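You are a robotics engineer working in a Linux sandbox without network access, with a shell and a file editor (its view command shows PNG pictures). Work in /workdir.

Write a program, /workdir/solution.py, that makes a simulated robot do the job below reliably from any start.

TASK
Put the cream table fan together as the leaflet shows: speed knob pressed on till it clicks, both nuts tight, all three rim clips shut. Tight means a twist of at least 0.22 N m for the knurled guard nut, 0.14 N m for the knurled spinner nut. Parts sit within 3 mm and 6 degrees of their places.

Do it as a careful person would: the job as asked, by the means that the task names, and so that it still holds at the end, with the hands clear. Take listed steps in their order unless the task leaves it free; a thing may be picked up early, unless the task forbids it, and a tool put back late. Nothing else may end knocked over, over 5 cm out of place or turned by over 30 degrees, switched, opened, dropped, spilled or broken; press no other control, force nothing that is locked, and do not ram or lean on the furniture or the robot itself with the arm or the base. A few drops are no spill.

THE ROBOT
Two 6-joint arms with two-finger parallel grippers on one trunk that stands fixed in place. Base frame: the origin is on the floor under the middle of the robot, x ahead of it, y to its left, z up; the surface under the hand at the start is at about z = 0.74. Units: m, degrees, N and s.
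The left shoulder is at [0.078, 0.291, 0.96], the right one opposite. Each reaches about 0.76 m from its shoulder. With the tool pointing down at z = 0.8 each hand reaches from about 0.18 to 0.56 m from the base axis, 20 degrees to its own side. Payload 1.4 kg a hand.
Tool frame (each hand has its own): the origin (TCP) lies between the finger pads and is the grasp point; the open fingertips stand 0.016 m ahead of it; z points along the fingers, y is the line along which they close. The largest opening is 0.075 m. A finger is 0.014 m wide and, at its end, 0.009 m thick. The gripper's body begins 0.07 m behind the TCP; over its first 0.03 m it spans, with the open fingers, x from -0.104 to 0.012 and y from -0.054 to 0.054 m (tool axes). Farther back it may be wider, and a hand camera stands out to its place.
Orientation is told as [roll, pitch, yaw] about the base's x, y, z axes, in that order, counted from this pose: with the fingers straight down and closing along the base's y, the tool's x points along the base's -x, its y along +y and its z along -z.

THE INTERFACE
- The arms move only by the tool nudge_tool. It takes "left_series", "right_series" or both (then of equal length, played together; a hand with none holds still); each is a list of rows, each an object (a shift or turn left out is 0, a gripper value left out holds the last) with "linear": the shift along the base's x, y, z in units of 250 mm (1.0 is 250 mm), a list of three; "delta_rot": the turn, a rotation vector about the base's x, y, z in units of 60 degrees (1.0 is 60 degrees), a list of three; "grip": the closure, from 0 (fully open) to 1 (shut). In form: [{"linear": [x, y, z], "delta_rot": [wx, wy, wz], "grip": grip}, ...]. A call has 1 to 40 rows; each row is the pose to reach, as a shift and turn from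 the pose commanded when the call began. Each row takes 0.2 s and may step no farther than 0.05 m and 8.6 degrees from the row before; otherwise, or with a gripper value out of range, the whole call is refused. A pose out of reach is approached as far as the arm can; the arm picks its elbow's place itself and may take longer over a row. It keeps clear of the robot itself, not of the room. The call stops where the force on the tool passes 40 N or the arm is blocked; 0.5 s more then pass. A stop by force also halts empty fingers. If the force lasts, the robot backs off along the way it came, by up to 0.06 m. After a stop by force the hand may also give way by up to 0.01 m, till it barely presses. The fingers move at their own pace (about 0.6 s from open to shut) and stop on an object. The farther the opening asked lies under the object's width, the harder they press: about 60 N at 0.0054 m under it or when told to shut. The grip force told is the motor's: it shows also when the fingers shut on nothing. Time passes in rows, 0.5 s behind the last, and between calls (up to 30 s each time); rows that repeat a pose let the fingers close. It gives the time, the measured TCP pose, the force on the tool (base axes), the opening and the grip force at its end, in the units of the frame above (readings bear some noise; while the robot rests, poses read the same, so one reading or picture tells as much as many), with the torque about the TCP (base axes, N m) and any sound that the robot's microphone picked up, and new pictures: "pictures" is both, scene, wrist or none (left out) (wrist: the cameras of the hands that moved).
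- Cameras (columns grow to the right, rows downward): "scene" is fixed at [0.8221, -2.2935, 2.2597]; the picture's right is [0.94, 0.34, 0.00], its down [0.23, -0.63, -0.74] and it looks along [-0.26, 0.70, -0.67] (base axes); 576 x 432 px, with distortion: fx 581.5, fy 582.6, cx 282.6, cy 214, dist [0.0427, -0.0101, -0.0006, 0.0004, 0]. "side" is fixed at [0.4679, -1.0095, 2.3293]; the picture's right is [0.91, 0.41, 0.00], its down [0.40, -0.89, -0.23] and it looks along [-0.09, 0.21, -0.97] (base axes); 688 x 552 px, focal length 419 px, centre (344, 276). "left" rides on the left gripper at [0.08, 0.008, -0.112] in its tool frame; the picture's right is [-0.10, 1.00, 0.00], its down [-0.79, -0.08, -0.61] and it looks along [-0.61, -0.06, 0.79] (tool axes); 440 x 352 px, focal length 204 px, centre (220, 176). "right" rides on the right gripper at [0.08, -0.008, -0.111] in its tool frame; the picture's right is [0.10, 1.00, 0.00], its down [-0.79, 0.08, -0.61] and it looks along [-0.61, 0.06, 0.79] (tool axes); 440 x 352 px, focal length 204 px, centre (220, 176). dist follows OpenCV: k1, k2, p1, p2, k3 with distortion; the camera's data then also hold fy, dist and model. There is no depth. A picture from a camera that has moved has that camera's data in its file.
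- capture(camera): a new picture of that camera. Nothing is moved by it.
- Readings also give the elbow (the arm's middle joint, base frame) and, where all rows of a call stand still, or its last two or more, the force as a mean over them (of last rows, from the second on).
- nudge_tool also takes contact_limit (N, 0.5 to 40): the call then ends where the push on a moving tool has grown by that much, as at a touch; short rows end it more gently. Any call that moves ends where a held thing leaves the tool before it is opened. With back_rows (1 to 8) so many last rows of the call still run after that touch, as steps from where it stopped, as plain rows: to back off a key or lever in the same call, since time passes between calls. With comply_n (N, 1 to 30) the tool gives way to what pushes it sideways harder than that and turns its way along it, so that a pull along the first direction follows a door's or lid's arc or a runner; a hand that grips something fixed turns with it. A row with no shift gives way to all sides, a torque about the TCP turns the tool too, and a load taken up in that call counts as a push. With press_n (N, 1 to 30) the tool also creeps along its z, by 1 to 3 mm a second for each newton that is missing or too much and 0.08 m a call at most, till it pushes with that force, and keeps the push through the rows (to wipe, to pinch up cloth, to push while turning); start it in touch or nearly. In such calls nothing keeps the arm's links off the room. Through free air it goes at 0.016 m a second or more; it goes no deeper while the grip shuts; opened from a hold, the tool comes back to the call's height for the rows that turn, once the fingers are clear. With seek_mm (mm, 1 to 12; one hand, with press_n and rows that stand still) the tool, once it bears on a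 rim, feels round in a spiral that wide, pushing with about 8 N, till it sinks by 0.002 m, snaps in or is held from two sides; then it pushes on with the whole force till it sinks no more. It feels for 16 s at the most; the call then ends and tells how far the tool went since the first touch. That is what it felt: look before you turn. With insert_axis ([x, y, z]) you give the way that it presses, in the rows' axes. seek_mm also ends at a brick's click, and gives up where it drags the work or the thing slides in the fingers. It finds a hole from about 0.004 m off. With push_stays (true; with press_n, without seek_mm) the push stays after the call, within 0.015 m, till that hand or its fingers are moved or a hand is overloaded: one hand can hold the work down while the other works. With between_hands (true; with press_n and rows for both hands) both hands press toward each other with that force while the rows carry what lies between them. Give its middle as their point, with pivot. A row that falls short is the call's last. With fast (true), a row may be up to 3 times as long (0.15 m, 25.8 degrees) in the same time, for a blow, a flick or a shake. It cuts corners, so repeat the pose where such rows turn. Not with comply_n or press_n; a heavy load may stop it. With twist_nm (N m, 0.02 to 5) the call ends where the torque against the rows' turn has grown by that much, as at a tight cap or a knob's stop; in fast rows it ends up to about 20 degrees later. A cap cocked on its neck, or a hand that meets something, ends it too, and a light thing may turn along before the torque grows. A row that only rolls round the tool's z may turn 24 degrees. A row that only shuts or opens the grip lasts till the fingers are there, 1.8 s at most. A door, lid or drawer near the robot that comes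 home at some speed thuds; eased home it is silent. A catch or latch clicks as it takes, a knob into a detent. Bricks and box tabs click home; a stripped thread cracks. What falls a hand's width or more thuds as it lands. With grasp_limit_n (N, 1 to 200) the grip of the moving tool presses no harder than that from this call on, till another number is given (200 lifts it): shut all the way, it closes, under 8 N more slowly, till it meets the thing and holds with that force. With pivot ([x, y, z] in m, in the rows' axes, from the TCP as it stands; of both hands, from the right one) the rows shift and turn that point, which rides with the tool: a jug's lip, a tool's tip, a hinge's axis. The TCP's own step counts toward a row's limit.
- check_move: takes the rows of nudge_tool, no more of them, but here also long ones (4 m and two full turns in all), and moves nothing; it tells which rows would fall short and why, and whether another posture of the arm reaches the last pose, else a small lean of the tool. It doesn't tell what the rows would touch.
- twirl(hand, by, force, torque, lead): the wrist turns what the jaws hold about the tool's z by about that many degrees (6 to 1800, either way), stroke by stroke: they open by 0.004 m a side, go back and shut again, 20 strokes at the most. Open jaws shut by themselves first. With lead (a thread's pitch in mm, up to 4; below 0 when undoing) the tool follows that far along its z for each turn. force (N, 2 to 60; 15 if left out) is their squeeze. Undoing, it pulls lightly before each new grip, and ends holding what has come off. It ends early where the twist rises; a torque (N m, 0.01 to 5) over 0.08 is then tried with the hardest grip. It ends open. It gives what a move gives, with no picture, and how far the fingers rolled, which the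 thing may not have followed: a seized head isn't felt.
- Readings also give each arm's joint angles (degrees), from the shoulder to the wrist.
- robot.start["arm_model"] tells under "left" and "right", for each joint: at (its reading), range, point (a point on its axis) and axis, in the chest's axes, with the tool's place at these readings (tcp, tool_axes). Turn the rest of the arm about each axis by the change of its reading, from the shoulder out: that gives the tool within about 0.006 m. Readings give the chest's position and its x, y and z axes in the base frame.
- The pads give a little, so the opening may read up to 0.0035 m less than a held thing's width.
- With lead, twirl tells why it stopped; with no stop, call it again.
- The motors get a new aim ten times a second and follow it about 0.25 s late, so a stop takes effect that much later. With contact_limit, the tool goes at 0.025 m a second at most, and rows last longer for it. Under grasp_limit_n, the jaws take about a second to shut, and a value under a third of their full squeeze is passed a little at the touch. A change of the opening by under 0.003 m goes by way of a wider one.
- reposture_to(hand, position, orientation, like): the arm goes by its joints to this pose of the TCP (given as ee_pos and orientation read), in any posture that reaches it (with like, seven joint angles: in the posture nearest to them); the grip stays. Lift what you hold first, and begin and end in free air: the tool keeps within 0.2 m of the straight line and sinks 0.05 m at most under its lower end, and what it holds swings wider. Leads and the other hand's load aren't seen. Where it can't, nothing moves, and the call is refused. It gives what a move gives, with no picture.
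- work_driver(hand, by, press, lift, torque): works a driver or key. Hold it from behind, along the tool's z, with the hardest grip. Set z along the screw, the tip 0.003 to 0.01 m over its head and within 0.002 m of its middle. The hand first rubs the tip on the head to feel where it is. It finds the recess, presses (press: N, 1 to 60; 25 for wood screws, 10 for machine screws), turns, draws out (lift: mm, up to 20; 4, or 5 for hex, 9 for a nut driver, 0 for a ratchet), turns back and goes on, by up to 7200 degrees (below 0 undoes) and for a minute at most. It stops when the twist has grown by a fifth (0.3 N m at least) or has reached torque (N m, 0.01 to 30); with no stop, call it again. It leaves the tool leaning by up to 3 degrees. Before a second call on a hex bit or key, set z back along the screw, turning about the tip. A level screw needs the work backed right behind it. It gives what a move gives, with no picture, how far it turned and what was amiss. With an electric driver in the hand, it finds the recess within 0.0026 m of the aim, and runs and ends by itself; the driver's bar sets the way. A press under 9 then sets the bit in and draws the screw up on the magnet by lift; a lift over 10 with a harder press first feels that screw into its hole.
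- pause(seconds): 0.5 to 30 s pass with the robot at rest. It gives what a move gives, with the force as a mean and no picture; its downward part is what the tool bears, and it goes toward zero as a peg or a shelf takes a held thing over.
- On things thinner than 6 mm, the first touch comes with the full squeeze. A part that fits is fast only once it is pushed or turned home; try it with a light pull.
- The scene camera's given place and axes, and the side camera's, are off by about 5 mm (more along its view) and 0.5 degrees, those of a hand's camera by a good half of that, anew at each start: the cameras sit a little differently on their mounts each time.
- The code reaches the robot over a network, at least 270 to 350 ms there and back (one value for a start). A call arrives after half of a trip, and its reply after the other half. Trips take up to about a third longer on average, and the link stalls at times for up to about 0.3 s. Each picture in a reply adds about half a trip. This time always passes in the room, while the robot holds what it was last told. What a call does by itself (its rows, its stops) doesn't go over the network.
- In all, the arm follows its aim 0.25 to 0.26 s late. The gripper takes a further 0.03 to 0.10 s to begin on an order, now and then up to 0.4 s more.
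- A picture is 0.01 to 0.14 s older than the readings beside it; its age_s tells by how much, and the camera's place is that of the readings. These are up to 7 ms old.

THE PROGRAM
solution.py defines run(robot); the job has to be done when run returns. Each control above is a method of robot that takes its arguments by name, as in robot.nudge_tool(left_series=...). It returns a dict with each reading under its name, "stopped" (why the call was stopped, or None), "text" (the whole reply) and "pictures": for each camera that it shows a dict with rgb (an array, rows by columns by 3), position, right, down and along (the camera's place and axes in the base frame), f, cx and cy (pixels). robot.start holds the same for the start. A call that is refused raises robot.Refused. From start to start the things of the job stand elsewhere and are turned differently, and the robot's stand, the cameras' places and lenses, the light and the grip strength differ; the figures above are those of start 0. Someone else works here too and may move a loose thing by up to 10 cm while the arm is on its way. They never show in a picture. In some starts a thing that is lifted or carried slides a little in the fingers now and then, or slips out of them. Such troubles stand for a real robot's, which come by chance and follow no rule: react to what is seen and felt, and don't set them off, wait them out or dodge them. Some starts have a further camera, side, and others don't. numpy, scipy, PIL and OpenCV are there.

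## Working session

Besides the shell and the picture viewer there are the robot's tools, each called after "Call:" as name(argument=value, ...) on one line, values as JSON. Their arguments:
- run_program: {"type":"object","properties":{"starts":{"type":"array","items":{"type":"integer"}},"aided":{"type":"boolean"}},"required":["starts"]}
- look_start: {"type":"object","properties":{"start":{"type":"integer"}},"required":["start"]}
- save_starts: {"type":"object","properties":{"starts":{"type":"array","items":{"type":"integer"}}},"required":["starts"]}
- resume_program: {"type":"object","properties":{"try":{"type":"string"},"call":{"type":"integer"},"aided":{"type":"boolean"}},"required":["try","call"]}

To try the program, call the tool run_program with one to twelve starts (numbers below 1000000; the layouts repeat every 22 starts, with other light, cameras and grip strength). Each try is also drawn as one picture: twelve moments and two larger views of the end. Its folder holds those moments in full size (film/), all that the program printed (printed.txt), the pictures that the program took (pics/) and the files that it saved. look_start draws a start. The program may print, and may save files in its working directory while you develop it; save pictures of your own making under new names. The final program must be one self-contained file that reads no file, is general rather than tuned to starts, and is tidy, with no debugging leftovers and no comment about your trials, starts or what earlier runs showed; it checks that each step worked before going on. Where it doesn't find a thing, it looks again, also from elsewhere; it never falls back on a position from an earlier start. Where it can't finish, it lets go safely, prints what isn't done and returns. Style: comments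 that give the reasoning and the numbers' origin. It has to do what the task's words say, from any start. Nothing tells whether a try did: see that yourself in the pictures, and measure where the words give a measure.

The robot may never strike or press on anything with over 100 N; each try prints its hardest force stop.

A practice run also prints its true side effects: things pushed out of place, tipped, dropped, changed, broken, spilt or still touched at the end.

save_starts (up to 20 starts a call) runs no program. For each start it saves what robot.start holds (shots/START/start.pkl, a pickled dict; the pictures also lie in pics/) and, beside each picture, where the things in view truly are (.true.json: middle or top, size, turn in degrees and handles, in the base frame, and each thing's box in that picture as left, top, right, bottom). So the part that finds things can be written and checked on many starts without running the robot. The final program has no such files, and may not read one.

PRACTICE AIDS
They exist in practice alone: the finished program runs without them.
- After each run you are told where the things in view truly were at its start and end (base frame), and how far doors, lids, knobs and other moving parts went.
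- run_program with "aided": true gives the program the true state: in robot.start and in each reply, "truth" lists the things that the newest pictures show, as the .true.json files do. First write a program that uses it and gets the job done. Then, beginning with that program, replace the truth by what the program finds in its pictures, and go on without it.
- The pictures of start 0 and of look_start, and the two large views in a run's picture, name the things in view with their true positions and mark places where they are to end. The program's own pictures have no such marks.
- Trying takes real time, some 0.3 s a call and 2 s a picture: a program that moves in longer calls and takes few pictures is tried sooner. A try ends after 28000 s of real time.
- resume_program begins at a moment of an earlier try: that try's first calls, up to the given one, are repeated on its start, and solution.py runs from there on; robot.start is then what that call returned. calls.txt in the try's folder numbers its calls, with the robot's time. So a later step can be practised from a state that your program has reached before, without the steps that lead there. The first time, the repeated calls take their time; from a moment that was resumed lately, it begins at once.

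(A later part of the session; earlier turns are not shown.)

```bash
cd /workdir; cat src/g_find.py
```

```text
# ---------------------------------------------------------------- keeping track of the things

# The right hand's poses for a look round (the left one's are mirrored): bearing and distance from the
# shoulder, height, and the tool's azimuth from that bearing, its lean and its roll. They clear the
# finished fan, and swing every joint widely, which is what tells the joints' errors apart.
SURVEY = [(25, 0.24, 1.01, 0, 3, 0), (40, 0.27, 1.02, 0, 6, 70), (12, 0.27, 1.02, 0, 6, -70),
          (8, 0.35, 1.02, 0, 15, 0), (8, 0.42, 1.03, 10, 28, 55), (28, 0.46, 1.03, -10, 30, -50),
          (35, 0.39, 1.03, 0, 20, 0), (38, 0.36, 1.03, 40, 25, 0), (25, 0.37, 1.03, -45, 25, 0),
          (25, 0.27, 1.03, 0, 35, 0), (22, 0.48, 1.04, 0, 40, 0), (18, 0.33, 1.03, 30, 22, -80),
          (25, 0.31, 1.03, -30, 22, 80), (12, 0.35, 1.03, -50, 18, 0), (0, 0.33, 1.03, -28, 16, 0),
          (5, 0.27, 1.02, -35, 18, 0), (-10, 0.27, 1.02, 0, 14, 0)]
# Support of a fit. In plain sight a shape gets 0.7 and more on its thing; the likest of all other things on the bench
# gets up to 0.45, and a place that the thing has left under 0.3.
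PLAIN, SURE, THERE = 0.7, 0.57, 0.4
NEAR, WIDE, FAR = (4, 3, 2, 1.5), (7, 5, 4, 3, 2, 1.5), (10, 8, 6, 4, 3, 2, 1.5)    # reaches of a fit
UPSIDE_DOWN = np.diag([1.0, -1.0, -1.0])


def steep(sight):
    return -2 * sight[:, 2]


class Finder(Cell):
    """Finds the things, and finds them again."""

    def __init__(self, robot):
        super().__init__(robot)
        rear = self.rear.shape
        self.head = Shape(marks=[m + FACE * UP for m in rear.marks] + [lathe((0.0036, 0.172), (0.0036, SHAFT_TOP))],
                          rings=[(ring + FACE * UP, kind) for ring, kind in rear.rings])

    def covers(self, *but):
        return [solid for t in self.things if t.pose is not None and t not in but for solid in t.covers()]

    def survey(self, swerve=0.0):
        """Pictures of the bench from both hands; the swerve (degrees) varies their places."""
        views = []
        for arm in self.arms:
            self.park(self.other(arm))
            for way, distance, height, azimuth, lean, roll in SURVEY:
                way = -arm.side * (way + swerve)
                p = np.r_[(arm.shoulder + distance * heading(way))[:2], height]
                if self.go(arm, (p, tool(way - arm.side * azimuth, lean, -arm.side * roll))):
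                    views.append(self.look(arm))
        self.park(self.right)
        return views

    def take_stock(self):
        """Calibrate the arms and find the fan and its parts, looking round again while any is missing."""
        views = []
        for swerve in (0.0, -10.0, 10.0):
            latest = self.survey(swerve)
            views = views[-len(latest):] + latest
            try:
                points = calibrate(self.arms, views, 1)
            except Trouble:
                continue
            # The floor's many spots tell what is level, and the things' feet how high the bench is.
            floor = fit_plane(points[points[:, 2] < 0.2], np.geomspace(0.1, 0.01, 8))
            shift, R = level(self.arms, views, floor, None)
            points = points @ R.T + shift
            for thing in self.things:
                thing.pose = None
            if all([self.locate(thing, latest, 0.008, 0.7) for thing in self.things]):
                break
        missing = [thing.name for thing in self.things if thing.pose is None]
        if missing:
            raise Trouble("not found: " + ", ".join(missing))
        shift, R = level(self.arms, views, fit_plane(np.array([t.p for t in self.things]), [0.003, 0.002], 0.02), TABLE)
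        points = points @ R.T + shift
        for thing in self.things:
            thing.pose = np.r_[(R @ thing.p + shift)[:2], TABLE], spin(thing.yaw)
            self.refit(thing, latest, [0.002, 0.002, 0, 0, 0, 2], NEAR[2:])
        self.add_to_area([circle(t.radius, 0, t.p[:2]) for t in self.things] + [self.fan.at(circle(0.03, 0, STEM[:2]))])
        self.map_clutter(latest, points)

    def map_clutter(self, views, spots):
        """Find what else stands about, from the views and from the spots that the calibration has found."""
        def foreign(points):    # the parts have the bench between them to themselves
            apart = np.min([thing.distance(points) for thing in self.things], 0) > 0.015
            return points[apart & ~inside(self.area, points[:, :2], 0.0)]

        guards = [guard.at(guard.outline) for guard in (self.rear, self.front)]
        top = relief(foreign(find_surfaces(views, self.covers() + guards)))
        top *= without_specks(top > 0, 300)     # a straight edge matches at any height, which leaves small islands
        spots = foreign(spots[(spots[:, 2] > TABLE + 0.012) & (spots[:, 2] < 1.2) & (spots[:, 0] > 0.17)])
        if len(spots) > 3:
            top = np.maximum(top, relief(spots[cKDTree(spots).query(spots, 3)[0][:, 2] < 0.03]))
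        self.clutter = relief_distance(top)

    def add_to_area(self, outlines):
        corners = np.concatenate([self.area] + [outline[:, :2] for outline in outlines])
        self.area = corners[hull_of(corners)]

    def place(self, thing, pose):
        """Note where a thing is, and so where all is that rides with it."""
        thing.pose, thing.strayed = pose, False
        if thing.holder:
            thing.in_hand = relative(thing.holder.pose(), pose)
        if thing.on_fan:
            thing.on_fan = relative(self.fan.pose, pose)
        for part in self.things:
            if thing is self.fan and part.on_fan:
                part.pose = compose(pose, part.on_fan)

    def match(self, thing, views, guess, doubt, reaches, axes=np.eye(3), pivot=None):
        """Fit a thing's shape, without noting the result."""
        doubt = np.array(doubt, float)
        if not thing.period:    # turning about its own axis changes nothing that is seen
            doubt[3:] *= np.abs(guess[1][:, 2] @ axes) < 0.8
        return fit(thing.shape, views, guess, doubt, reaches, self.covers(thing), axes, pivot)

    def track_clips(self, views, doubt):
        """Correct the front guard's turn, which only its clips show, by up to so many degrees."""
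        turned = tabs_turn(views, self.front.pose, np.arange(-doubt, doubt + 0.1), self.blue_covers())
        self.place(self.front, (self.front.p, self.front.pose[1] @ spin(turned or 0.0)))

    def blue_covers(self):
        """What is blue behind the front guard's clips, and must not be taken for them."""
        parts = [part for part in (self.propeller, self.knob) if part.pose is not None and not part.on_fan]
        return [part.at(lathe((part.radius, 0), (part.radius, part.height))) for part in parts]

    def refit(self, thing, views, doubt, reaches=NEAR):
        """Correct a thing's pose from pictures; returns whether they show it there."""
        found = self.match(thing, views, thing.pose, doubt, reaches)
        if found.support > THERE:
            self.place(thing, found.pose)
        return found.support > THERE

    def locate(self, thing, views, rise=0.001, tilt=0.0, near=None):
        """Seek a thing on the bench by its colour, and test the likeliest places by its outline.

        rise, tilt: doubt about the bench's height and slope; near: a point from which it cannot be far."""
        others = [t for t in self.things if t is not thing and t.pose is not None and not (t.strayed or t.on_fan)]

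        def allowed(feet):
            free = clearance([t.distance for t in others], feet[:, None] + 0.008 * UP, 0.0) > 0.6 * thing.radius
            return free if near is None else free & (norm((feet - near)[:, :2]) < 0.2)

        best = Fit(None, SURE)
        for _, guess in thing.sign.search(views, thing.yaws, allowed, self.covers(thing))[:25]:
            doubt = [0.006, 0.006, rise, tilt, tilt, 5 * (len(thing.yaws) > 1)]
            found = fit(thing.shape, views, guess, doubt, WIDE, self.covers(thing))
            best = max(best, found, key=lambda f: f.support)
            if best.support > PLAIN:
                break
        return self.accept(thing, views, best.pose)

    def on_shaft(self, point, within):
        return norm((point - self.fan.p)[:2]) < within and point[2] > TABLE + FACE - 0.01

    def rests_at(self, part, views, guess):
        """The attitudes in which a part that was dropped might rest at a guessed place, with the share of each
        one's outline that the views bear out."""
        # A small part may have toppled, and a large one may lean. Either has turned about the patch that was found.
        tilts, patch = ([30.0, 90.0, 150.0], part.middle) if part.small else ([20.0, 45.0], part.sign.height * UP)
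        ways, tilts = grid(np.arange(0, 360, 30.0), tilts)
        p, R = guess
        views = sorted(views, key=lambda view: norm(view.p - p) / max(unit(p - view.p) @ view.R[:, 2], 0.01) ** 2)[:6]
        fits = []
        for swing in [np.eye(3)] + [UPSIDE_DOWN] * part.small + list(about(heading(ways), tilts)):
            start = p + patch - swing @ patch, swing @ R
            level = p[2] < TABLE + 0.02 and abs(swing[2, 2] - round(swing[2, 2])) < 0.01    # as it can be on the bench
            doubt = [0.008, 0.008, 0.001, 0, 0, 12] if level else [0.008] * 3 + [12] * 3
            found = self.match(part, views, part.on_bench(start) if level else start, doubt, FAR, pivot=p + patch)
            middle = found.pose[0] + found.pose[1] @ part.middle
            if part.small and self.on_shaft(middle, 0.007):     # only upright does a nut stay there
                level, found = True, self.match(part, views, (middle - part.middle, R), [0.002] * 3 + [0] * 3, NEAR)
            # With more freedom, a wrong pose gets more support. And a part neither floats nor sinks
            # into anything, by more than the 5 mm by which the bodies are rough.
            gap = clearance(self.known_obstacles(None, [part]), found.pose[0] + part.outline @ found.pose[1].T, 0.0)
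            fits.append((found, 0.05 * (not level) + 20 * max(abs(gap) - 0.005, 0)))
        for found, flaw in sorted(fits, key=lambda entry: entry[1] - entry[0].support)[:4]:
            # The views disagree by a millimetre or two, so each may shift the part that much. One alone proves little.
            supports = [self.match(part, [view], found.pose, [0.001] * 3 + [0] * 3, NEAR[2:]).support for view in views]
            yield Fit(found.pose, np.mean(sorted(supports)[-3:]) - flaw)

    def locate_dropped(self, part, views, near=None):
        """Seek a part that may rest in any attitude, on the bench or on another thing."""
        def allowed(feet):
            gap = np.min([t.distance(feet + part.middle) for t in self.things if t is not part], 0)
            borne = (gap > 0.003) & ((feet[:, 2] < TABLE + 0.02) | (gap < part.radius + 0.01))
            return borne if near is None else borne & (norm((feet - near)[:, :2]) < 0.25)

        hits = [hit for floor in TABLE + np.arange(0, 0.2, 0.012)
                for hit in part.sign.search(views, part.yaws, allowed, (), floor)]
        guesses = []
        for likeness, guess in sorted(hits, key=lambda hit: -hit[0]):
            if len(guesses) < 8 and all(norm(guess[0] - other[0]) > 0.02 for _, other in guesses):
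                guesses.append((likeness, guess))
        # The part itself has a likeness of about 0.7. With that counted in, it gets 0.65 to 1, and other things
        # up to 0.6 for a small part and 0.3 for a large one.
        best = Fit(None, 0.65 if part.small else 0.5)
        # First comes the place where it fell: caught on a thread or a pin, it stays higher than reckoned.
        fallen = [(0.65, (part.at(part.middle) - part.middle + up * UP, spin(part.yaw))) for up in (0, 0.007, 0.02)]
        for likeness, guess in fallen + guesses:
            for found in self.rests_at(part, views, guess):
                found.support += 0.5 * (likeness - 0.7)
                best = max(best, found, key=lambda f: f.support)
            if best.support > 0.8:
                break
        if not self.accept(part, views, best.pose):
            return False
        self.turn_over(part, views)
        return True

    def turn_over(self, part, views):
        """Correct a small part's pose where pictures show it the other way round; returns whether they do."""
        if not part.small or self.on_shaft(part.at(part.middle), 0.007):
            return False
        # The guard nut is the same on both sides.
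        wrong = part.tilt > 100 if part is self.nut else wrong_way_up(views, part.pose, part.height)
        if wrong:
            part.pose = compose(part.pose, (part.height * UP, UPSIDE_DOWN))
        return wrong

    def accept(self, thing, views, pose):
        """Note the pose that an outline gave, if any, with the turn that it leaves open; returns whether it could."""
        turned = 0.0
        if pose and thing.turn_in:
            turned = thing.turn_in(views, pose, np.arange(-8.0, thing.period + 8), self.covers(thing))
            if turned is None and thing.dropped and self.on_shaft(pose[0], 0.02):
                turned = thing.yaw - bearing(pose[1][:, 0])     # it has fallen over the shaft, and pins fill its holes
        if not pose or turned is None:
            return False
        self.place(thing, (pose[0], pose[1] @ spin(turned)))
        return True

    def views_round(self, thing):
        """Pictures of a thing's place from four sides, which differ a little each time."""
        views = []
        for arm in self.arms:
            self.park(self.other(arm))
            for side in (1, -1):
                across = side * heading(self.facing(arm, thing.p) + self.random.uniform(60, 120))
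                if self.watch(arm, thing.p, lambda sight: steep(sight) + sight @ across, (0.25, 0.31), [thing]):
                    views.append(self.look(arm))
        self.park(self.right)
        return views

    def find_again(self, thing):
        """Look for a thing round its last place, and failing that all over the bench."""
        locate = self.locate_dropped if thing.dropped else self.locate
        last, views = thing.pose, self.views_round(thing)
        found = views and locate(thing, views, near=thing.p)
        if not found:
            views += self.survey()
            found = locate(thing, views)
        if found and thing.dropped and norm(thing.p - last[0]) > 0.04:      # it takes a plain sight to tell how it lies
            found = locate(thing, views + self.views_round(thing), near=thing.p)
        if not found:
            thing.pose, thing.strayed = last, True
            thing.dropped = thing is not self.fan       # it may have been knocked over
            raise Trouble(f"the {thing.name} is not to be seen")
        self.add_to_area([circle(0.012, 0, thing.p[:2])])

    def confirm(self, thing, views, doubt=0.004):
        """Make sure from close by that a loose thing is still where it was, and correct its pose."""
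        if not self.refit(thing, views, [doubt, doubt, 0.001, 0, 0, 3], FAR[1:]):
            thing.strayed = True
            raise Trouble(f"the {thing.name} is not where it was")
        if thing.dropped and self.turn_over(thing, views):
            raise Trouble(f"the {thing.name} lies the other way round")
        if thing is self.front:
            self.track_clips(views, 10)

    def track_fan(self, views):
        """Correct the fan's pose: pushes shift it by millimetres. The rear guard, once on, shows best where it is.

        The two arms disagree by a millimetre or two. The first view has the say, and the others are matched up
        to it, so that they tell truly where a part is beside the fan."""
        guess = np.r_[self.fan.p[:2], TABLE], self.fan.pose[1]
        shape = self.head if self.rear.on_fan else self.fan.shape
        covers = self.covers(self.fan, self.rear)
        found = fit(shape, views, guess, [0.002, 0.002, 0.001, 0, 0, 1], NEAR, covers)
        if found.support < PLAIN:
            wide = fit(shape, views, guess, [0.006, 0.006, 0.001, 0, 0, 3], FAR, covers)
            found = wide if wide.support > found.support + 0.05 else found
        if len(views) > 1:
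            found = fit(shape, views[:1], found.pose, [0.001, 0.001, 0.0005, 0, 0, 0.4], NEAR[1:], covers)
            for view in views[1:]:
                seen = fit(shape, [view], found.pose, [0.0015] * 3 + [0.3] * 3, NEAR[1:], covers)
                view.match_up(seen.pose, found.pose)
            found.support = fit(shape, views, found.pose, np.zeros(6), NEAR[-1:], covers).support
        # The wires of a guard in front hide much, and are not modelled: less support has to do.
        if found.support < THERE - 0.08:
            self.fan.strayed = True
            raise Trouble("the fan is not where it was")
        self.place(self.fan, found.pose)

    def track_load(self, arm, views):
        """Correct the pose of what a hand holds. It can slide between the pads, and turn about their axis."""
        part = self.held(arm)
        pads, axes = arm.pose()
        doubt = np.array([0.002, 0.0007, 0.002, 1, 2, 1] if part is not self.rear else [0.002, 0.001, 0.002, 2, 2, 2])
        if not part.period and abs(axes[:, 1] @ part.pose[1][:, 2]) < 0.5:     # then one of the axes is its own
            axes = np.c_[np.cross(axes[:, 1], part.pose[1][:, 2]), axes[:, 1], part.pose[1][:, 2]]
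        # Each fit begins where the part was gripped, or where it was last seen to have slid.
        # A camera tells distance badly, and errors would add up.
        gripped = compose(arm.pose(), part.as_gripped)
        found = self.match(part, views, gripped, doubt, NEAR, axes, pads)
        if part.as_slid:
            again = self.match(part, views, compose(arm.pose(), part.as_slid), doubt, NEAR, axes, pads)
            found, part.as_slid = (again, part.as_slid) if again.support > found.support + 0.03 else (found, None)

        def credit(fitted):     # far slides are rare, and edges behind the part may pass for them
            moved = norm(relative(fitted.pose, arm.pose())[0] - relative(gripped, arm.pose())[0])
            return fitted.support - 8 * max(moved - 0.004, 0)

        slid = found
        for slide in 3.5 * doubt * np.r_[np.zeros((1, 6)), np.eye(6), -np.eye(6)]:
            if credit(slid) < PLAIN:
                swing = turn(axes @ np.radians(slide[3:]))
                start = compose((pads + axes @ slide[:3], swing), (found.pose[0] - pads, found.pose[1]))
                slid = max(slid, self.match(part, views, start, 3 * doubt, FAR, axes, pads), key=credit)
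        if credit(slid) > credit(found) + 0.07:
            found, part.as_slid = slid, relative(arm.pose(), slid.pose)
        if found.support < THERE + 0.05:
            raise Trouble(f"the {part.name} has shifted in the fingers")
        self.place(part, found.pose)
```

```bash
cd /workdir; cat src/d_tint.py src/d_fit.py; cat src/e_shapes.py
```

```text
# ---------------------------------------------------------------- finding things by their colour

BLUE, LIGHT = np.eye(2)
CREAM = 0.6 * LIGHT - BLUE


def tint_at(views, points, mix, covers=()):
    """A mix of blueness and brightness at a table of points: the median over the views, NaN where none sees.

    Glare, and whatever stands higher or lower than the points, falls elsewhere in each view and drops out."""
    seen = []
    for view in views:
        logs = np.log(view.levels() + 12)       # as logarithms, to which the exposure only adds
        image = (mix[0] * (logs[..., 2] - logs[..., 0]) + mix[1] * logs.mean(2)).astype(np.float32)
        image[view.hidden(covers)] = np.nan
        pixels = np.clip(view.project(points), -9, 9999).astype(np.float32)
        seen.append(cv2.remap(image, pixels, None, cv2.INTER_LINEAR, borderValue=np.nan))
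    seen = np.sort(seen, 0)
    count = np.isfinite(seen).sum(0, keepdims=True)
    return (np.take_along_axis(seen, (count - 1) // 2, 0) + np.take_along_axis(seen, count // 2, 0))[0] / 2


def summit(places, marks):
    """The middle of the highest peak in a series of marks; None where there is no peak."""
    best = marks.argmax()
    if marks[best] <= max(np.median(marks), marks[0], marks[-1], 0):
        return None
    weight = np.maximum(marks - (marks[best] + np.median(marks)) / 2, 0) * (np.abs(places - places[best]) < 7)
    return float(weight @ places / weight.sum())


class Sign:
    """Level patches at one height of a thing that stand out from their surroundings by a tint."""

    CELL = 0.0025   # of the map in which they are sought: about a pixel at the distance of the bench

    def __init__(self, height, mix, patches, holes=(), limit=2.0):
        self.height, self.mix, self.patches, self.holes = height, mix, patches, holes
        self.limit = limit      # to the contrast that counts: else anything gaudy would outdo a pale part

    def stencil(self, yaw):
        """Masks of the patches, and of them together with a band round them."""
        size = max(norm(patch[:, :2]).max() for patch in self.patches)
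        band = int(np.clip(0.7 * size, 0.01, 0.02) / self.CELL)
        half = int(size / self.CELL) + band + 1
        inner = np.zeros((2 * half + 1,) * 2, np.uint8)
        for value, clouds in ((1, self.patches), (0, self.holes)):
            for cloud in clouds:
                cells = (cloud @ spin(yaw).T)[:, 1::-1] / self.CELL + half
                cv2.fillConvexPoly(inner, cv2.convexHull(cells.round().astype(np.int32)), value)
        window = cv2.dilate(inner, cv2.getStructuringElement(cv2.MORPH_ELLIPSE, (2 * band + 1,) * 2))
        return inner.astype(np.float32), window.astype(np.float32)

    def search(self, views, yaws, allowed, covers, floor=TABLE):
        """The likeliest places on a level floor, best first: likeness (up to 1) and pose of each."""
        x, y = np.meshgrid(np.arange(0.1, 0.95, self.CELL), np.arange(-0.6, 0.6, self.CELL), indexing="ij")
        feet = np.stack([x, y, np.full_like(x, floor)], -1)
        image = tint_at(views, feet + self.height * UP, self.mix, covers)
        known = np.isfinite(image).astype(np.float32)
        image = self.limit * np.tanh(np.nan_to_num(image - np.nanmedian(image)) / self.limit)
        total = lambda values, mask: cv2.filter2D(values, -1, mask, borderType=cv2.BORDER_CONSTANT)
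        best, best_yaw = np.zeros(x.shape), np.zeros(x.shape)
        for yaw in yaws:
            # The correlation between the stencil and the map, over the cells that were seen.
            inner, window = self.stencil(yaw)
            count = total(known, window) + 1e-3
            share, mean = total(known, inner) / count, total(image, window) / count
            spread = total(image ** 2, window) / count - mean ** 2 + 0.05 ** 2     # a faint likeness is none
            likeness = total(image, inner) / count - share * mean
            likeness /= np.sqrt(np.maximum(share * (1 - share) * spread, 1e-6))
            likeness *= count > 0.7 * window.sum()
            best_yaw[likeness > best] = yaw
            best = np.maximum(best, likeness)
        peaks = (best == cv2.dilate(best, np.ones((11, 11)))) & (best > 0.3)
        peaks[peaks] = allowed(feet[peaks])
        return [(best[peaks][k], (feet[peaks][k], spin(best_yaw[peaks][k]))) for k in np.argsort(-best[peaks])]


# ---------------------------------------------------------------- fitting shapes to pictures

def circle(radius, z, centre=(0.0, 0.0)):
    count = 72 if radius > 0.03 else 36
    return heading(np.arange(count) * 360 / count) * radius + [*centre, z]


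def lathe(*profile, centre=(0.0, 0.0)):
    return np.concatenate([circle(radius, z, centre) for radius, z in profile])


def block(x, y, z):
    return np.array([[a, b, c] for a in x for b in y for c in z])


def hull_of(pixels):
    """Indices of the convex outline, in the order in which (dy, -dx) points outward."""
    return cv2.convexHull(pixels.astype(np.float32), clockwise=False, returnPoints=False)[:, 0]


def inside(outline, pixels, grow):
    """Which pixels lie in a convex outline that is grown by so many pixels."""
    sides = unit(np.roll(outline, -1, 0) - outline)
    normals = np.c_[sides[:, 1], -sides[:, 0]]
    return (pixels @ normals.T - (outline * normals).sum(1)).max(1) < grow


def hand_solids(tool_pose, width):
    """Convex pieces of a hand: each finger in two parts, the body and the motor."""
    finger = FINGER_POINTS + [0, width / 2, 0]
    parts = [piece * [1, side, 1] for side in (1, -1)
             for piece in (finger[finger[:, 2] > -0.045], finger[finger[:, 2] < -0.035])]
    parts += [block((-0.104, 0.012), (-0.054, 0.054), (-0.056, -0.09)),
              lathe((0.03, -0.09), (0.03, -0.2), centre=(-0.044, 0))]
    return [tool_pose[0] + part @ tool_pose[1].T for part in parts]


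def gripper_mask(view, grow):
    """Pixels that the camera's own gripper covers."""
    mask = np.zeros(view.rgb.shape[:2], np.uint8)
    for solid in hand_solids(view.tool(), view.width):
        cv2.fillConvexPoly(mask, cv2.convexHull(view.project(solid).round().astype(np.int32)), 1)
    return cv2.dilate(mask, np.ones((2 * grow + 1,) * 2, np.uint8)) > 0


class Shape:
    """What a thing shows to a camera, in its own frame (z up from its foot).

    solids: convex clouds of points; the outline of their union counts.
    marks:  convex clouds that stand out from the solids by their colour.
    rings:  flat closed curves, each with what to expect of the brightness: +1 brighter inside,
            -1 darker inside, 0 either, WIRE a thin bright line."""

    def __init__(self, solids=(), marks=(), rings=()):
        self.solids, self.marks, self.rings = list(solids), list(marks), list(rings)

    def contour(self, view, pose, covers):
        """Visible contour points (own frame), their outward normals in the picture, and their kinds."""
        place = lambda points: pose[0] + points @ pose[1].T

        def outline(points):
            pixels = view.project(points)
            return pixels[hull_of(pixels)], norm(points.mean(0) - view.p)

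        in_front = lambda points: ((points - view.p) @ view.R[:, 2]).min() > 0.03
        blinds = [outline(c) for c in covers if in_front(c)]
        own = [outline(place(s)) for s in self.solids]
        found = [np.zeros((0, 6))]
        # On a solid, a ring lies on the top or under the foot, and shows only from that side.
        eye = (view.p - pose[0]) @ pose[1]
        rings = [(ring, kind) for ring, kind in self.rings if not own or (eye[2] > ring[0, 2]) == (ring[0, 2] > 0)]
        items = [(s, 0) for s in self.solids + self.marks] + rings
        for k, (points, kind) in enumerate(items):
            if not in_front(place(points)):
                continue
            pixels = view.project(place(points))
            order = hull_of(pixels)
            order = np.r_[order, order[0]]
            length = np.r_[0, np.cumsum(norm(np.diff(pixels[order], axis=0)))]
            at = np.arange(0.5, length[-1], max(1.5, length[-1] / 150))
            walk = lambda values, s: np.stack([np.interp(s % length[-1], length, c) for c in values[order].T], 1)
            local = walk(points, at)
            world = place(local)
            where, tangent = view.project(world), unit(walk(pixels, at + 1) - walk(pixels, at - 1))
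            keep = ((where > 4) & (where < np.array(view.rgb.shape[1::-1]) - 5)).all(1)
            keep[keep] = ~view.covered()[where[keep, 1].astype(int), where[keep, 0].astype(int)]
            for shade, depth in blinds:
                keep &= ~(inside(shade, where, 1) & (norm(world - view.p) > depth - 0.01))
            for j, (shade, depth) in enumerate(own):
                if k < len(own) and j != k:
                    keep &= ~inside(shade, where, 1)
                elif len(own) <= k < len(own) + len(self.marks):
                    keep &= ~(inside(shade, where, 1) & (norm(place(points).mean(0) - view.p) > depth + 0.004))
            found.append(np.c_[local, tangent[:, 1], -tangent[:, 0], np.full(len(at), kind)][keep])
        found = np.concatenate(found)
        return found[:, :3], found[:, 3:5], found[:, 5]


WIRE = 2


def find_edges(view, pixels, normals, kinds, reach):
    """How far along each normal the best edge lies (pixels), and how strong it is."""
    steps = np.arange(-reach - 2, reach + 2.01, 0.5)
    spots = pixels[:, None] + steps[:, None] * normals[:, None]
    along = normals[:, None, ::-1] * [1, -1]
    profile = sum(cv2.remap(view.levels(), (spots + s * along).astype(np.float32), None, cv2.INTER_CUBIC,
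                            borderMode=cv2.BORDER_REPLICATE) for s in (-0.7, 0, 0.7)) / 3
    slope = profile[:, 4:-2] - profile[:, 2:-4]
    light = profile.mean(2)
    ridge = light[:, 3:-3] - (light[:, :-6] + light[:, 6:]) / 2
    kinds = kinds[:, None]
    # A change of hue counts double: cream and the bench may be equally bright.
    mean = slope.mean(2)
    strength = np.sqrt(mean ** 2 + 4 * slope.var(2))
    strength = np.where(kinds == 0, strength, np.where(kinds == WIRE, ridge, strength * (kinds * mean < 0)))
    steps = steps[3:-3]
    peak = (strength[:, 1:-1] >= strength[:, :-2]) & (strength[:, 1:-1] > strength[:, 2:])
    worth = peak * np.sqrt(np.maximum(strength[:, 1:-1], 0)) * np.exp(-0.5 * (steps[1:-1] / reach) ** 2)
    row, best = np.arange(len(pixels)), worth.argmax(1) + 1
    a, b, c = (strength[row, best + d] for d in (-1, 0, 1))
    offset = steps[best] + 0.5 * np.clip((a - c) / np.minimum(2 * (a - 2 * b + c), -1e-6), -0.5, 0.5)
    return offset, b * (worth.max(1) > 0)


class Fit:
    """A pose found by fit(), with the share of the visible contour that the pictures bear out."""

    def __init__(self, pose, support):
        self.pose, self.support = pose, support


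EDGE = 6.0      # grey levels per pixel from which a change is an edge, not grain


def fit(shape, views, guess, doubt, reaches, covers=(), axes=np.eye(3), pivot=None):
    """Move a shape from a guessed pose till its contours lie on the edges in the views.

    doubt: how far the guess may be off along the three axes (m) and about them (degrees), at a pivot.
    reaches: how far (pixels) edges are sought, round by round."""
    p, R = guess
    to_pivot = np.eye(6)
    if pivot is not None:
        to_pivot[3:, :3] = np.cross(np.eye(3), pivot - p)
    axes = to_pivot @ np.kron(np.eye(2), axes)
    # Glare swells or shrinks a whole outline by half a pixel; each view gets a term for that.
    pull = np.eye(6 + len(views)) / 0.5 ** 2
    pull[:6, :6] = axes / np.maximum(np.r_[doubt[:3], np.radians(doubt[3:])], 1e-6) ** 2 @ axes.T
    for reach in reaches:
        slopes, offsets, strengths, owners = [], [], [], []
        for k, view in enumerate(views):
            local, normals, kinds = shape.contour(view, (p, R), list(covers) + view.others)
            if len(local) < 6:
                continue
            lever = local @ R.T
            offset, strength = find_edges(view, view.project(p + lever), normals, kinds, reach)
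            seen = (p + lever - view.p) @ view.R
            by_shift = np.c_[normals, -(normals * seen[:, :2]).sum(1) / seen[:, 2]] * (view.f / seen[:, 2:]) @ view.R.T
            slopes.append(np.c_[by_shift, np.cross(lever, by_shift), kinds != WIRE])
            offsets.append(offset)
            strengths.append(strength)
            owners.append(np.full(len(local), k))
        if not slopes:
            return Fit(guess, 0.0)
        slopes, offsets, strengths, owners = map(np.concatenate, (slopes, offsets, strengths, owners))
        J = np.c_[slopes[:, :6], slopes[:, 6:] * (owners[:, None] == np.arange(len(views)))]
        away = np.r_[p - guess[0], rotvec(R @ guess[1].T), np.zeros(len(views))]
        step = np.zeros(J.shape[1])
        for tolerance in np.geomspace(reach, reach / 4, 4):
            # Neighbouring contour points err together, so each counts as good to a pixel only.
            weight = np.clip(strengths / (2 * EDGE), 0, 1) ** 2 / (1 + ((offsets - J @ step) / tolerance) ** 2) ** 2
            step = np.linalg.solve(J.T @ (J * weight[:, None]) + pull, J.T @ (weight * offsets) - pull @ away)
        p, R = p + step[:3], turn(step[3:6]) @ R
    good = (np.abs(offsets - J @ step) < 0.8) & (strengths > EDGE)
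    return Fit((p, R), good.sum() / max(len(good), 30))     # a scrap of contour proves nothing


# ---------------------------------------------------------------- the fan and its parts
# Sizes in m, measured in close pictures of the hands' cameras. Each thing has its origin in the
# middle of its foot; the fan has it under the shaft, with x along the hinge and the nose at -y.

STEM = np.array([0.0, -0.0976, 0.023])      # foot of the knob's stem
STEM_TOP = 0.033
FACE = 0.1495                               # the motor's face
PIN = 0.027                                 # a pin stands so far to either side on the face, along x
BOSS_TOP = 0.163                            # thread of the guard nut
COLLAR_TOP = 0.1675                         # the propeller rests here
SHAFT_TOP = 0.2025                          # thread of the spinner nut
BLADE = np.array([[17, -8, 3], [50, -35, 5], [63, -32, 7], [74, -16, 10], [76.5, -1, 12.5], [74, 21, 15.5],
                  [66, 37, 18.5], [49.5, 45.5, 23], [20, 7, 22]]) / 1000
CLIP_TURNS = (90.0, 210.0, 330.0)           # the first clip goes to the fan's back
CAP = lathe((0.0247, 0.0437), (0.0247, 0.054), (0.022, 0.0565))    # on the front guard
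CAGE = np.array([0.0935, 0.0935, 0.056])                            # half axes of the two guards together
HINGE = np.array([0.0955, 0.0, 0.006])      # of a clip that lies along x
CLIP_ANGLES = np.array([0.0, 28, 40, 55, 70, 85, 100, 110])     # from under 25 degrees a clip snaps shut


class Thing:
    """A part: how it looks, what room it takes and where it is."""

    def __init__(self, name, shape, sign, bodies, radius, height, period=None, turn_in=None, extra=()):
        self.name, self.shape, self.sign, self.bodies = name, shape, sign, bodies
        self.radius, self.height, self.middle = radius, height, height / 2 * UP
        self.period = period    # degrees after which it looks the same; None for a round thing
        self.turn_in = turn_in  # tells the turn of a thing whose outline does not
        self.pose = None
        self.yaws = np.arange(0, period, 10.0) if period and not turn_in else [0.0]     # that its sign tells apart
        self.small = radius < 0.03
        self.strayed = False    # it is no longer at its pose
        self.dropped = False    # it may lie anyhow and on anything, till it is picked up again
        self.holder = self.grip = None      # the arm that holds it, and how
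        self.in_hand = self.as_gripped = self.as_slid = None    # its pose in that tool's frame
        self.on_fan = None      # its pose in the fan's frame, once it has been put there
        clouds = shape.solids + shape.marks + list(extra)
        self.outline = np.concatenate([cloud[::1 + len(cloud) // 30] for cloud in clouds])
        self.span = norm(self.outline[:, :2]).max() + 0.005

    @property
    def p(self):
        return self.pose[0]

    @property
    def yaw(self):
        return float(bearing(self.pose[1][:, 0]))

    @property
    def tilt(self):
        return float(np.degrees(np.arccos(np.clip(self.pose[1][2, 2], -1, 1))))

    def at(self, local):
        return self.pose[0] + np.asarray(local) @ self.pose[1].T

    def on_bench(self, pose):
        """A pose, moved up or down till the thing touches the bench."""
        return raised(pose, TABLE - pose[0][2] - (self.outline @ pose[1][2]).min())

    def distance(self, points, bodies=None):
        local = (points - self.pose[0]) @ self.pose[1]
        # Far from the thing, its distance need not be exact.
        found = np.maximum(norm(local[..., :2]) - self.span, local[..., 2] - self.height)
        near = found < 0.12
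        found[near] = np.min([body(local[near]) for body in bodies or self.bodies], 0)
        return found

    def covers(self):
        return [self.at(solid) for solid in self.shape.solids]


def make_fan():
    base = np.r_[lathe((0.0626, 0.001), (0.0626, 0.013), (0.0606, 0.0226)),
                 lathe((0.0344, 0.001), (0.0344, 0.013), (0.0322, 0.0226), centre=(0, -0.0876))]
    motor = lathe((0.035, 0.072), (0.041, 0.088), (0.041, 0.143), (0.0385, FACE))
    yoke = [block((s * 0.0425, s * 0.0485), (-0.0118, 0.0118), (0.0226, 0.117)) for s in (1, -1)]
    hinge = [lathe((0.0096, s * 0.0485), (0.0096, s * 0.0563))[:, [2, 0, 1]] + [0, 0, 0.1043] for s in (1, -1)]
    shape = Shape([base, motor, lathe((0.0036, COLLAR_TOP), (0.0036, SHAFT_TOP))] + yoke,
                  hinge + [lathe((0.0145, FACE), (0.0145, BOSS_TOP)),
                           lathe((0.003, STEM[2]), (0.003, STEM_TOP), centre=STEM[:2])],
                  [(circle(0.0385, FACE), 1)])
    bodies = [tube(0, 0.063, 0, 0.023), tube(0, 0.049, 0, 0.023, (0, -0.044)), tube(0, 0.035, 0, 0.023, (0, -0.088)),
              tube(0, 0.003, 0, STEM_TOP, STEM[:2]), tube(0, 0.041, 0.07, FACE), tube(0, 0.015, 0.1, BOSS_TOP),
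              tube(0, 0.004, 0.1, SHAFT_TOP), box([0, 0, 0.06], [0.057, 0.012, 0.057])]
    sign = Sign(0.02, CREAM, [base], limit=0.3)
    return Thing("fan", shape, sign, bodies, 0.063, SHAFT_TOP, 360)


def make_knob():
    shape = Shape([lathe((0.0133, 0.0008), (0.0133, 0.0165), (0.0122, 0.018))],
                  rings=[(circle(0.0122, 0.018), 0), (circle(0.0133, 0), 0)])
    return Thing("speed knob", shape, Sign(0.014, BLUE, shape.solids), [tube(0, 0.0133, 0, 0.018)], 0.0133, 0.018)


def wrong_way_up(views, pose, height):
    """Whether the knob or the spinner nut is the other way round than a pose says: only its foot has a bore."""
    spots = np.r_[circle(0.001, 0)[::9], circle(0.0025, 0)[::4], circle(0.008, 0)[::3]]
    votes = 0.0
    for view in views:
        facing = pose[1][:, 2] @ unit(view.p - pose[0])
        light = tint_at([view], pose[0] + (spots + height * (facing > 0) * UP)[None] @ pose[1].T, LIGHT)[0]
        # A bore is darker than the face round it by 0.35 to 1, and a plain face is even to 0.1.
        bore = np.median(light[-12:]) - light[:-12].min() - 0.22
        if np.isfinite(bore) and abs(facing) > 0.3:
            votes += facing * min(bore, 0.3) / norm(view.p - pose[0])
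    return votes > 0


def pin_holes_turn(views, pose, turns, covers):
    """By which of the turns the rear guard lies off a pose: its two pin holes are darker than the plate round them."""
    spots = np.r_[circle(0.0012, 0.0015, (PIN, 0))[::6], circle(0.005, 0.0015, (PIN, 0))[::6]]
    points = pose[0] + spots @ inverse(pose[1] @ spin(np.r_[turns, turns + 180]))
    light = np.array([tint_at([view], points, LIGHT, covers) for view in views])
    dark = np.clip(np.nan_to_num(light[..., 6:].mean(2) - light[..., :6].mean(2)), -0.2, 0.2)
    return summit(turns, dark.reshape(-1, len(turns)).sum(0))


def make_rear_guard():
    pin_holes = [(circle(0.0024, 0.0015, (x, 0)), -1) for x in (PIN, -PIN)]
    shape = Shape(marks=[lathe((0.0899, 0.0315), (0.0899, 0.033))],
                  rings=[(circle(0.0364, 0.0015), 1), (circle(0.0147, 0.0015), -1), (circle(0.0847, 0.032), -1),
                         (circle(0.0599, 0.0024), WIRE), (circle(0.0768, 0.0116), WIRE)] + pin_holes)
    bodies = [tube(0, 0.066, 0, 0.004), tube(0.066, 0.08, 0.002, 0.014), tube(0.08, 0.09, 0.012, 0.034)]
    sign = Sign(0.0015, LIGHT, [circle(0.0364, 0)], holes=[circle(0.0147, 0)])
    return Thing("rear guard", shape, sign, bodies, 0.09, 0.034, 180, pin_holes_turn,
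                 [circle(0.036, 0), circle(0.06, 0), circle(0.077, 0.01)])


def make_guard_nut():
    shape = Shape([lathe((0.0221, 0), (0.0221, 0.0148))], rings=[(circle(0.0156, z), 0) for z in (0.0148, 0)])
    return Thing("guard nut", shape, Sign(0.012, -LIGHT, shape.solids), [tube(0, 0.0222, 0, 0.015)], 0.0222, 0.015)


def make_propeller():
    shape = Shape([lathe((0.0198, 0), (0.0198, 0.0255))] + [BLADE @ spin(a).T for a in (0, 120, 240)],
                  rings=[(circle(0.0198, 0.0255), 0), (circle(0.0037, 0.0255), -1)])
    # A blade is steep at the hub and flattens outward: two slabs stand for it.
    slabs = [box(spin(a) @ [x, y, 0.013], half, spin(a) @ about([1, 0, 0], slope)) for a in (0, 120, 240)
             for x, y, half, slope in ((0.028, 0, [0.01, 0.018, 0.001], 35), (0.057, 0.004, [0.02, 0.04, 0.002], 13))]
    sign = Sign(0.015, BLUE, shape.solids)
    return Thing("propeller", shape, sign, [tube(0, 0.02, 0, 0.0255)] + slabs, 0.077, 0.0255, 120)


def make_spinner():
    shape = Shape([lathe((0.015, 0.0016), (0.0158, 0.0139), (0.0121, 0.019))],
                  rings=[(circle(0.0121, 0.019), 0), (circle(0.015, 0), 0)])
    sign = Sign(0.015, CREAM, [circle(0.015, 0)], limit=0.25)
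    return Thing("spinner nut", shape, sign, [tube(0, 0.0152, 0, 0.019)], 0.0152, 0.019)


TAB_SEEN = 0.45     # a tab in plain sight gets a mark of 0.6 to 0.9, and the bench or the floor under 0.3


def tab_marks(views, pose, bearings, angles, covers):
    """How a clip's tab would stand out (-1 to 1), and in how many pixels, by its bearing on the guard and its angle.

    At an angle of 0 the tab hangs down from its hinge, shut. It is blue, or white in glare."""
    # Rows across the tab, which is 16 mm wide: two points beside it, five on it, and two beside it.
    across, along = np.meshgrid([-13, -11.5, -6, -3, 0, 3, 6, 11.5, 13], np.linspace(-17, -5, 5))
    tab = np.c_[0 * across.ravel(), across.ravel(), along.ravel()] / 1000
    R = spin(bearings)[:, None] @ about([0, -1, 0], np.asarray(angles, float))
    local = ((spin(bearings) @ HINGE)[:, None, None] + tab @ inverse(R)).reshape(R.shape[:2] + across.shape + (3,))
    points = pose[0] + local @ pose[1].T
    marks, pixels = np.zeros((2,) + R.shape[:2])
    for view in views:
        tint = tint_at([view], points.reshape(-1, len(tab), 3), 1.5 * BLUE + LIGHT, covers).reshape(points.shape[:-1])
        contrast = tint[..., 2:7].mean(-1) - np.maximum(tint[..., :2].mean(-1), tint[..., 7:].mean(-1))
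        # Nothing counts that is seen through the cage, for which an ellipsoid stands.
        sight = pose[1].T @ (view.p - pose[0]) - local[..., 4, :]
        start, way = local[..., 4, :] / CAGE, unit(sight / CAGE)
        contrast[norm(start + np.maximum(-(start * way).sum(-1), 0)[..., None] * way) < 1] = np.nan
        area = 0.016 * 0.018 * np.abs((unit(sight) * R[..., None, :, 0]).sum(-1)) * (view.f / norm(sight)) ** 2
        marks += (area * np.nan_to_num(np.clip(contrast / 0.25, -1, 1))).mean(-1)
        pixels += (area * np.isfinite(contrast)).mean(-1)
    return marks / (pixels + 40), pixels      # a few pixels prove little


def tabs_turn(views, pose, turns, covers):
    """By which of the turns the front guard lies off a pose: only its clips show that, whether open or shut."""
    marks = [tab_marks(views, pose, turns + clip, CLIP_ANGLES, covers)[0].max(1) for clip in CLIP_TURNS]
    marks = np.maximum(marks, 0).sum(0)
    return summit(turns, marks) if marks.max() > TAB_SEEN else None


def make_front_guard():
    shape = Shape(marks=[CAP, lathe((0.0927, 0.0008), (0.0927, 0.0062))],
                  rings=[(circle(0.058, 0.0388), WIRE), (circle(0.0772, 0.0279), WIRE)])
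    dome = [(0.0935, 0.007), (0.087, 0.019), (0.079, 0.029), (0.068, 0.035), (0.055, 0.041), (0.036, 0.044),
            (0.025, 0.0565)]
    clips = [box(spin(a) @ [0.106, 0, 0.008], [0.013, 0.009, 0.007], spin(a)) for a in CLIP_TURNS]
    sign = Sign(0.0565, BLUE, [circle(0.0235, 0)])
    tab_ends = [block([0.115], (-0.009, 0.009), (0.004, 0.014)) @ spin(a).T for a in CLIP_TURNS]
    bodies = [tube(0, radius, 0, z) for radius, z in dome] + clips
    return Thing("front guard", shape, sign, bodies, 0.0935, 0.0565, 120, tabs_turn, tab_ends)
```

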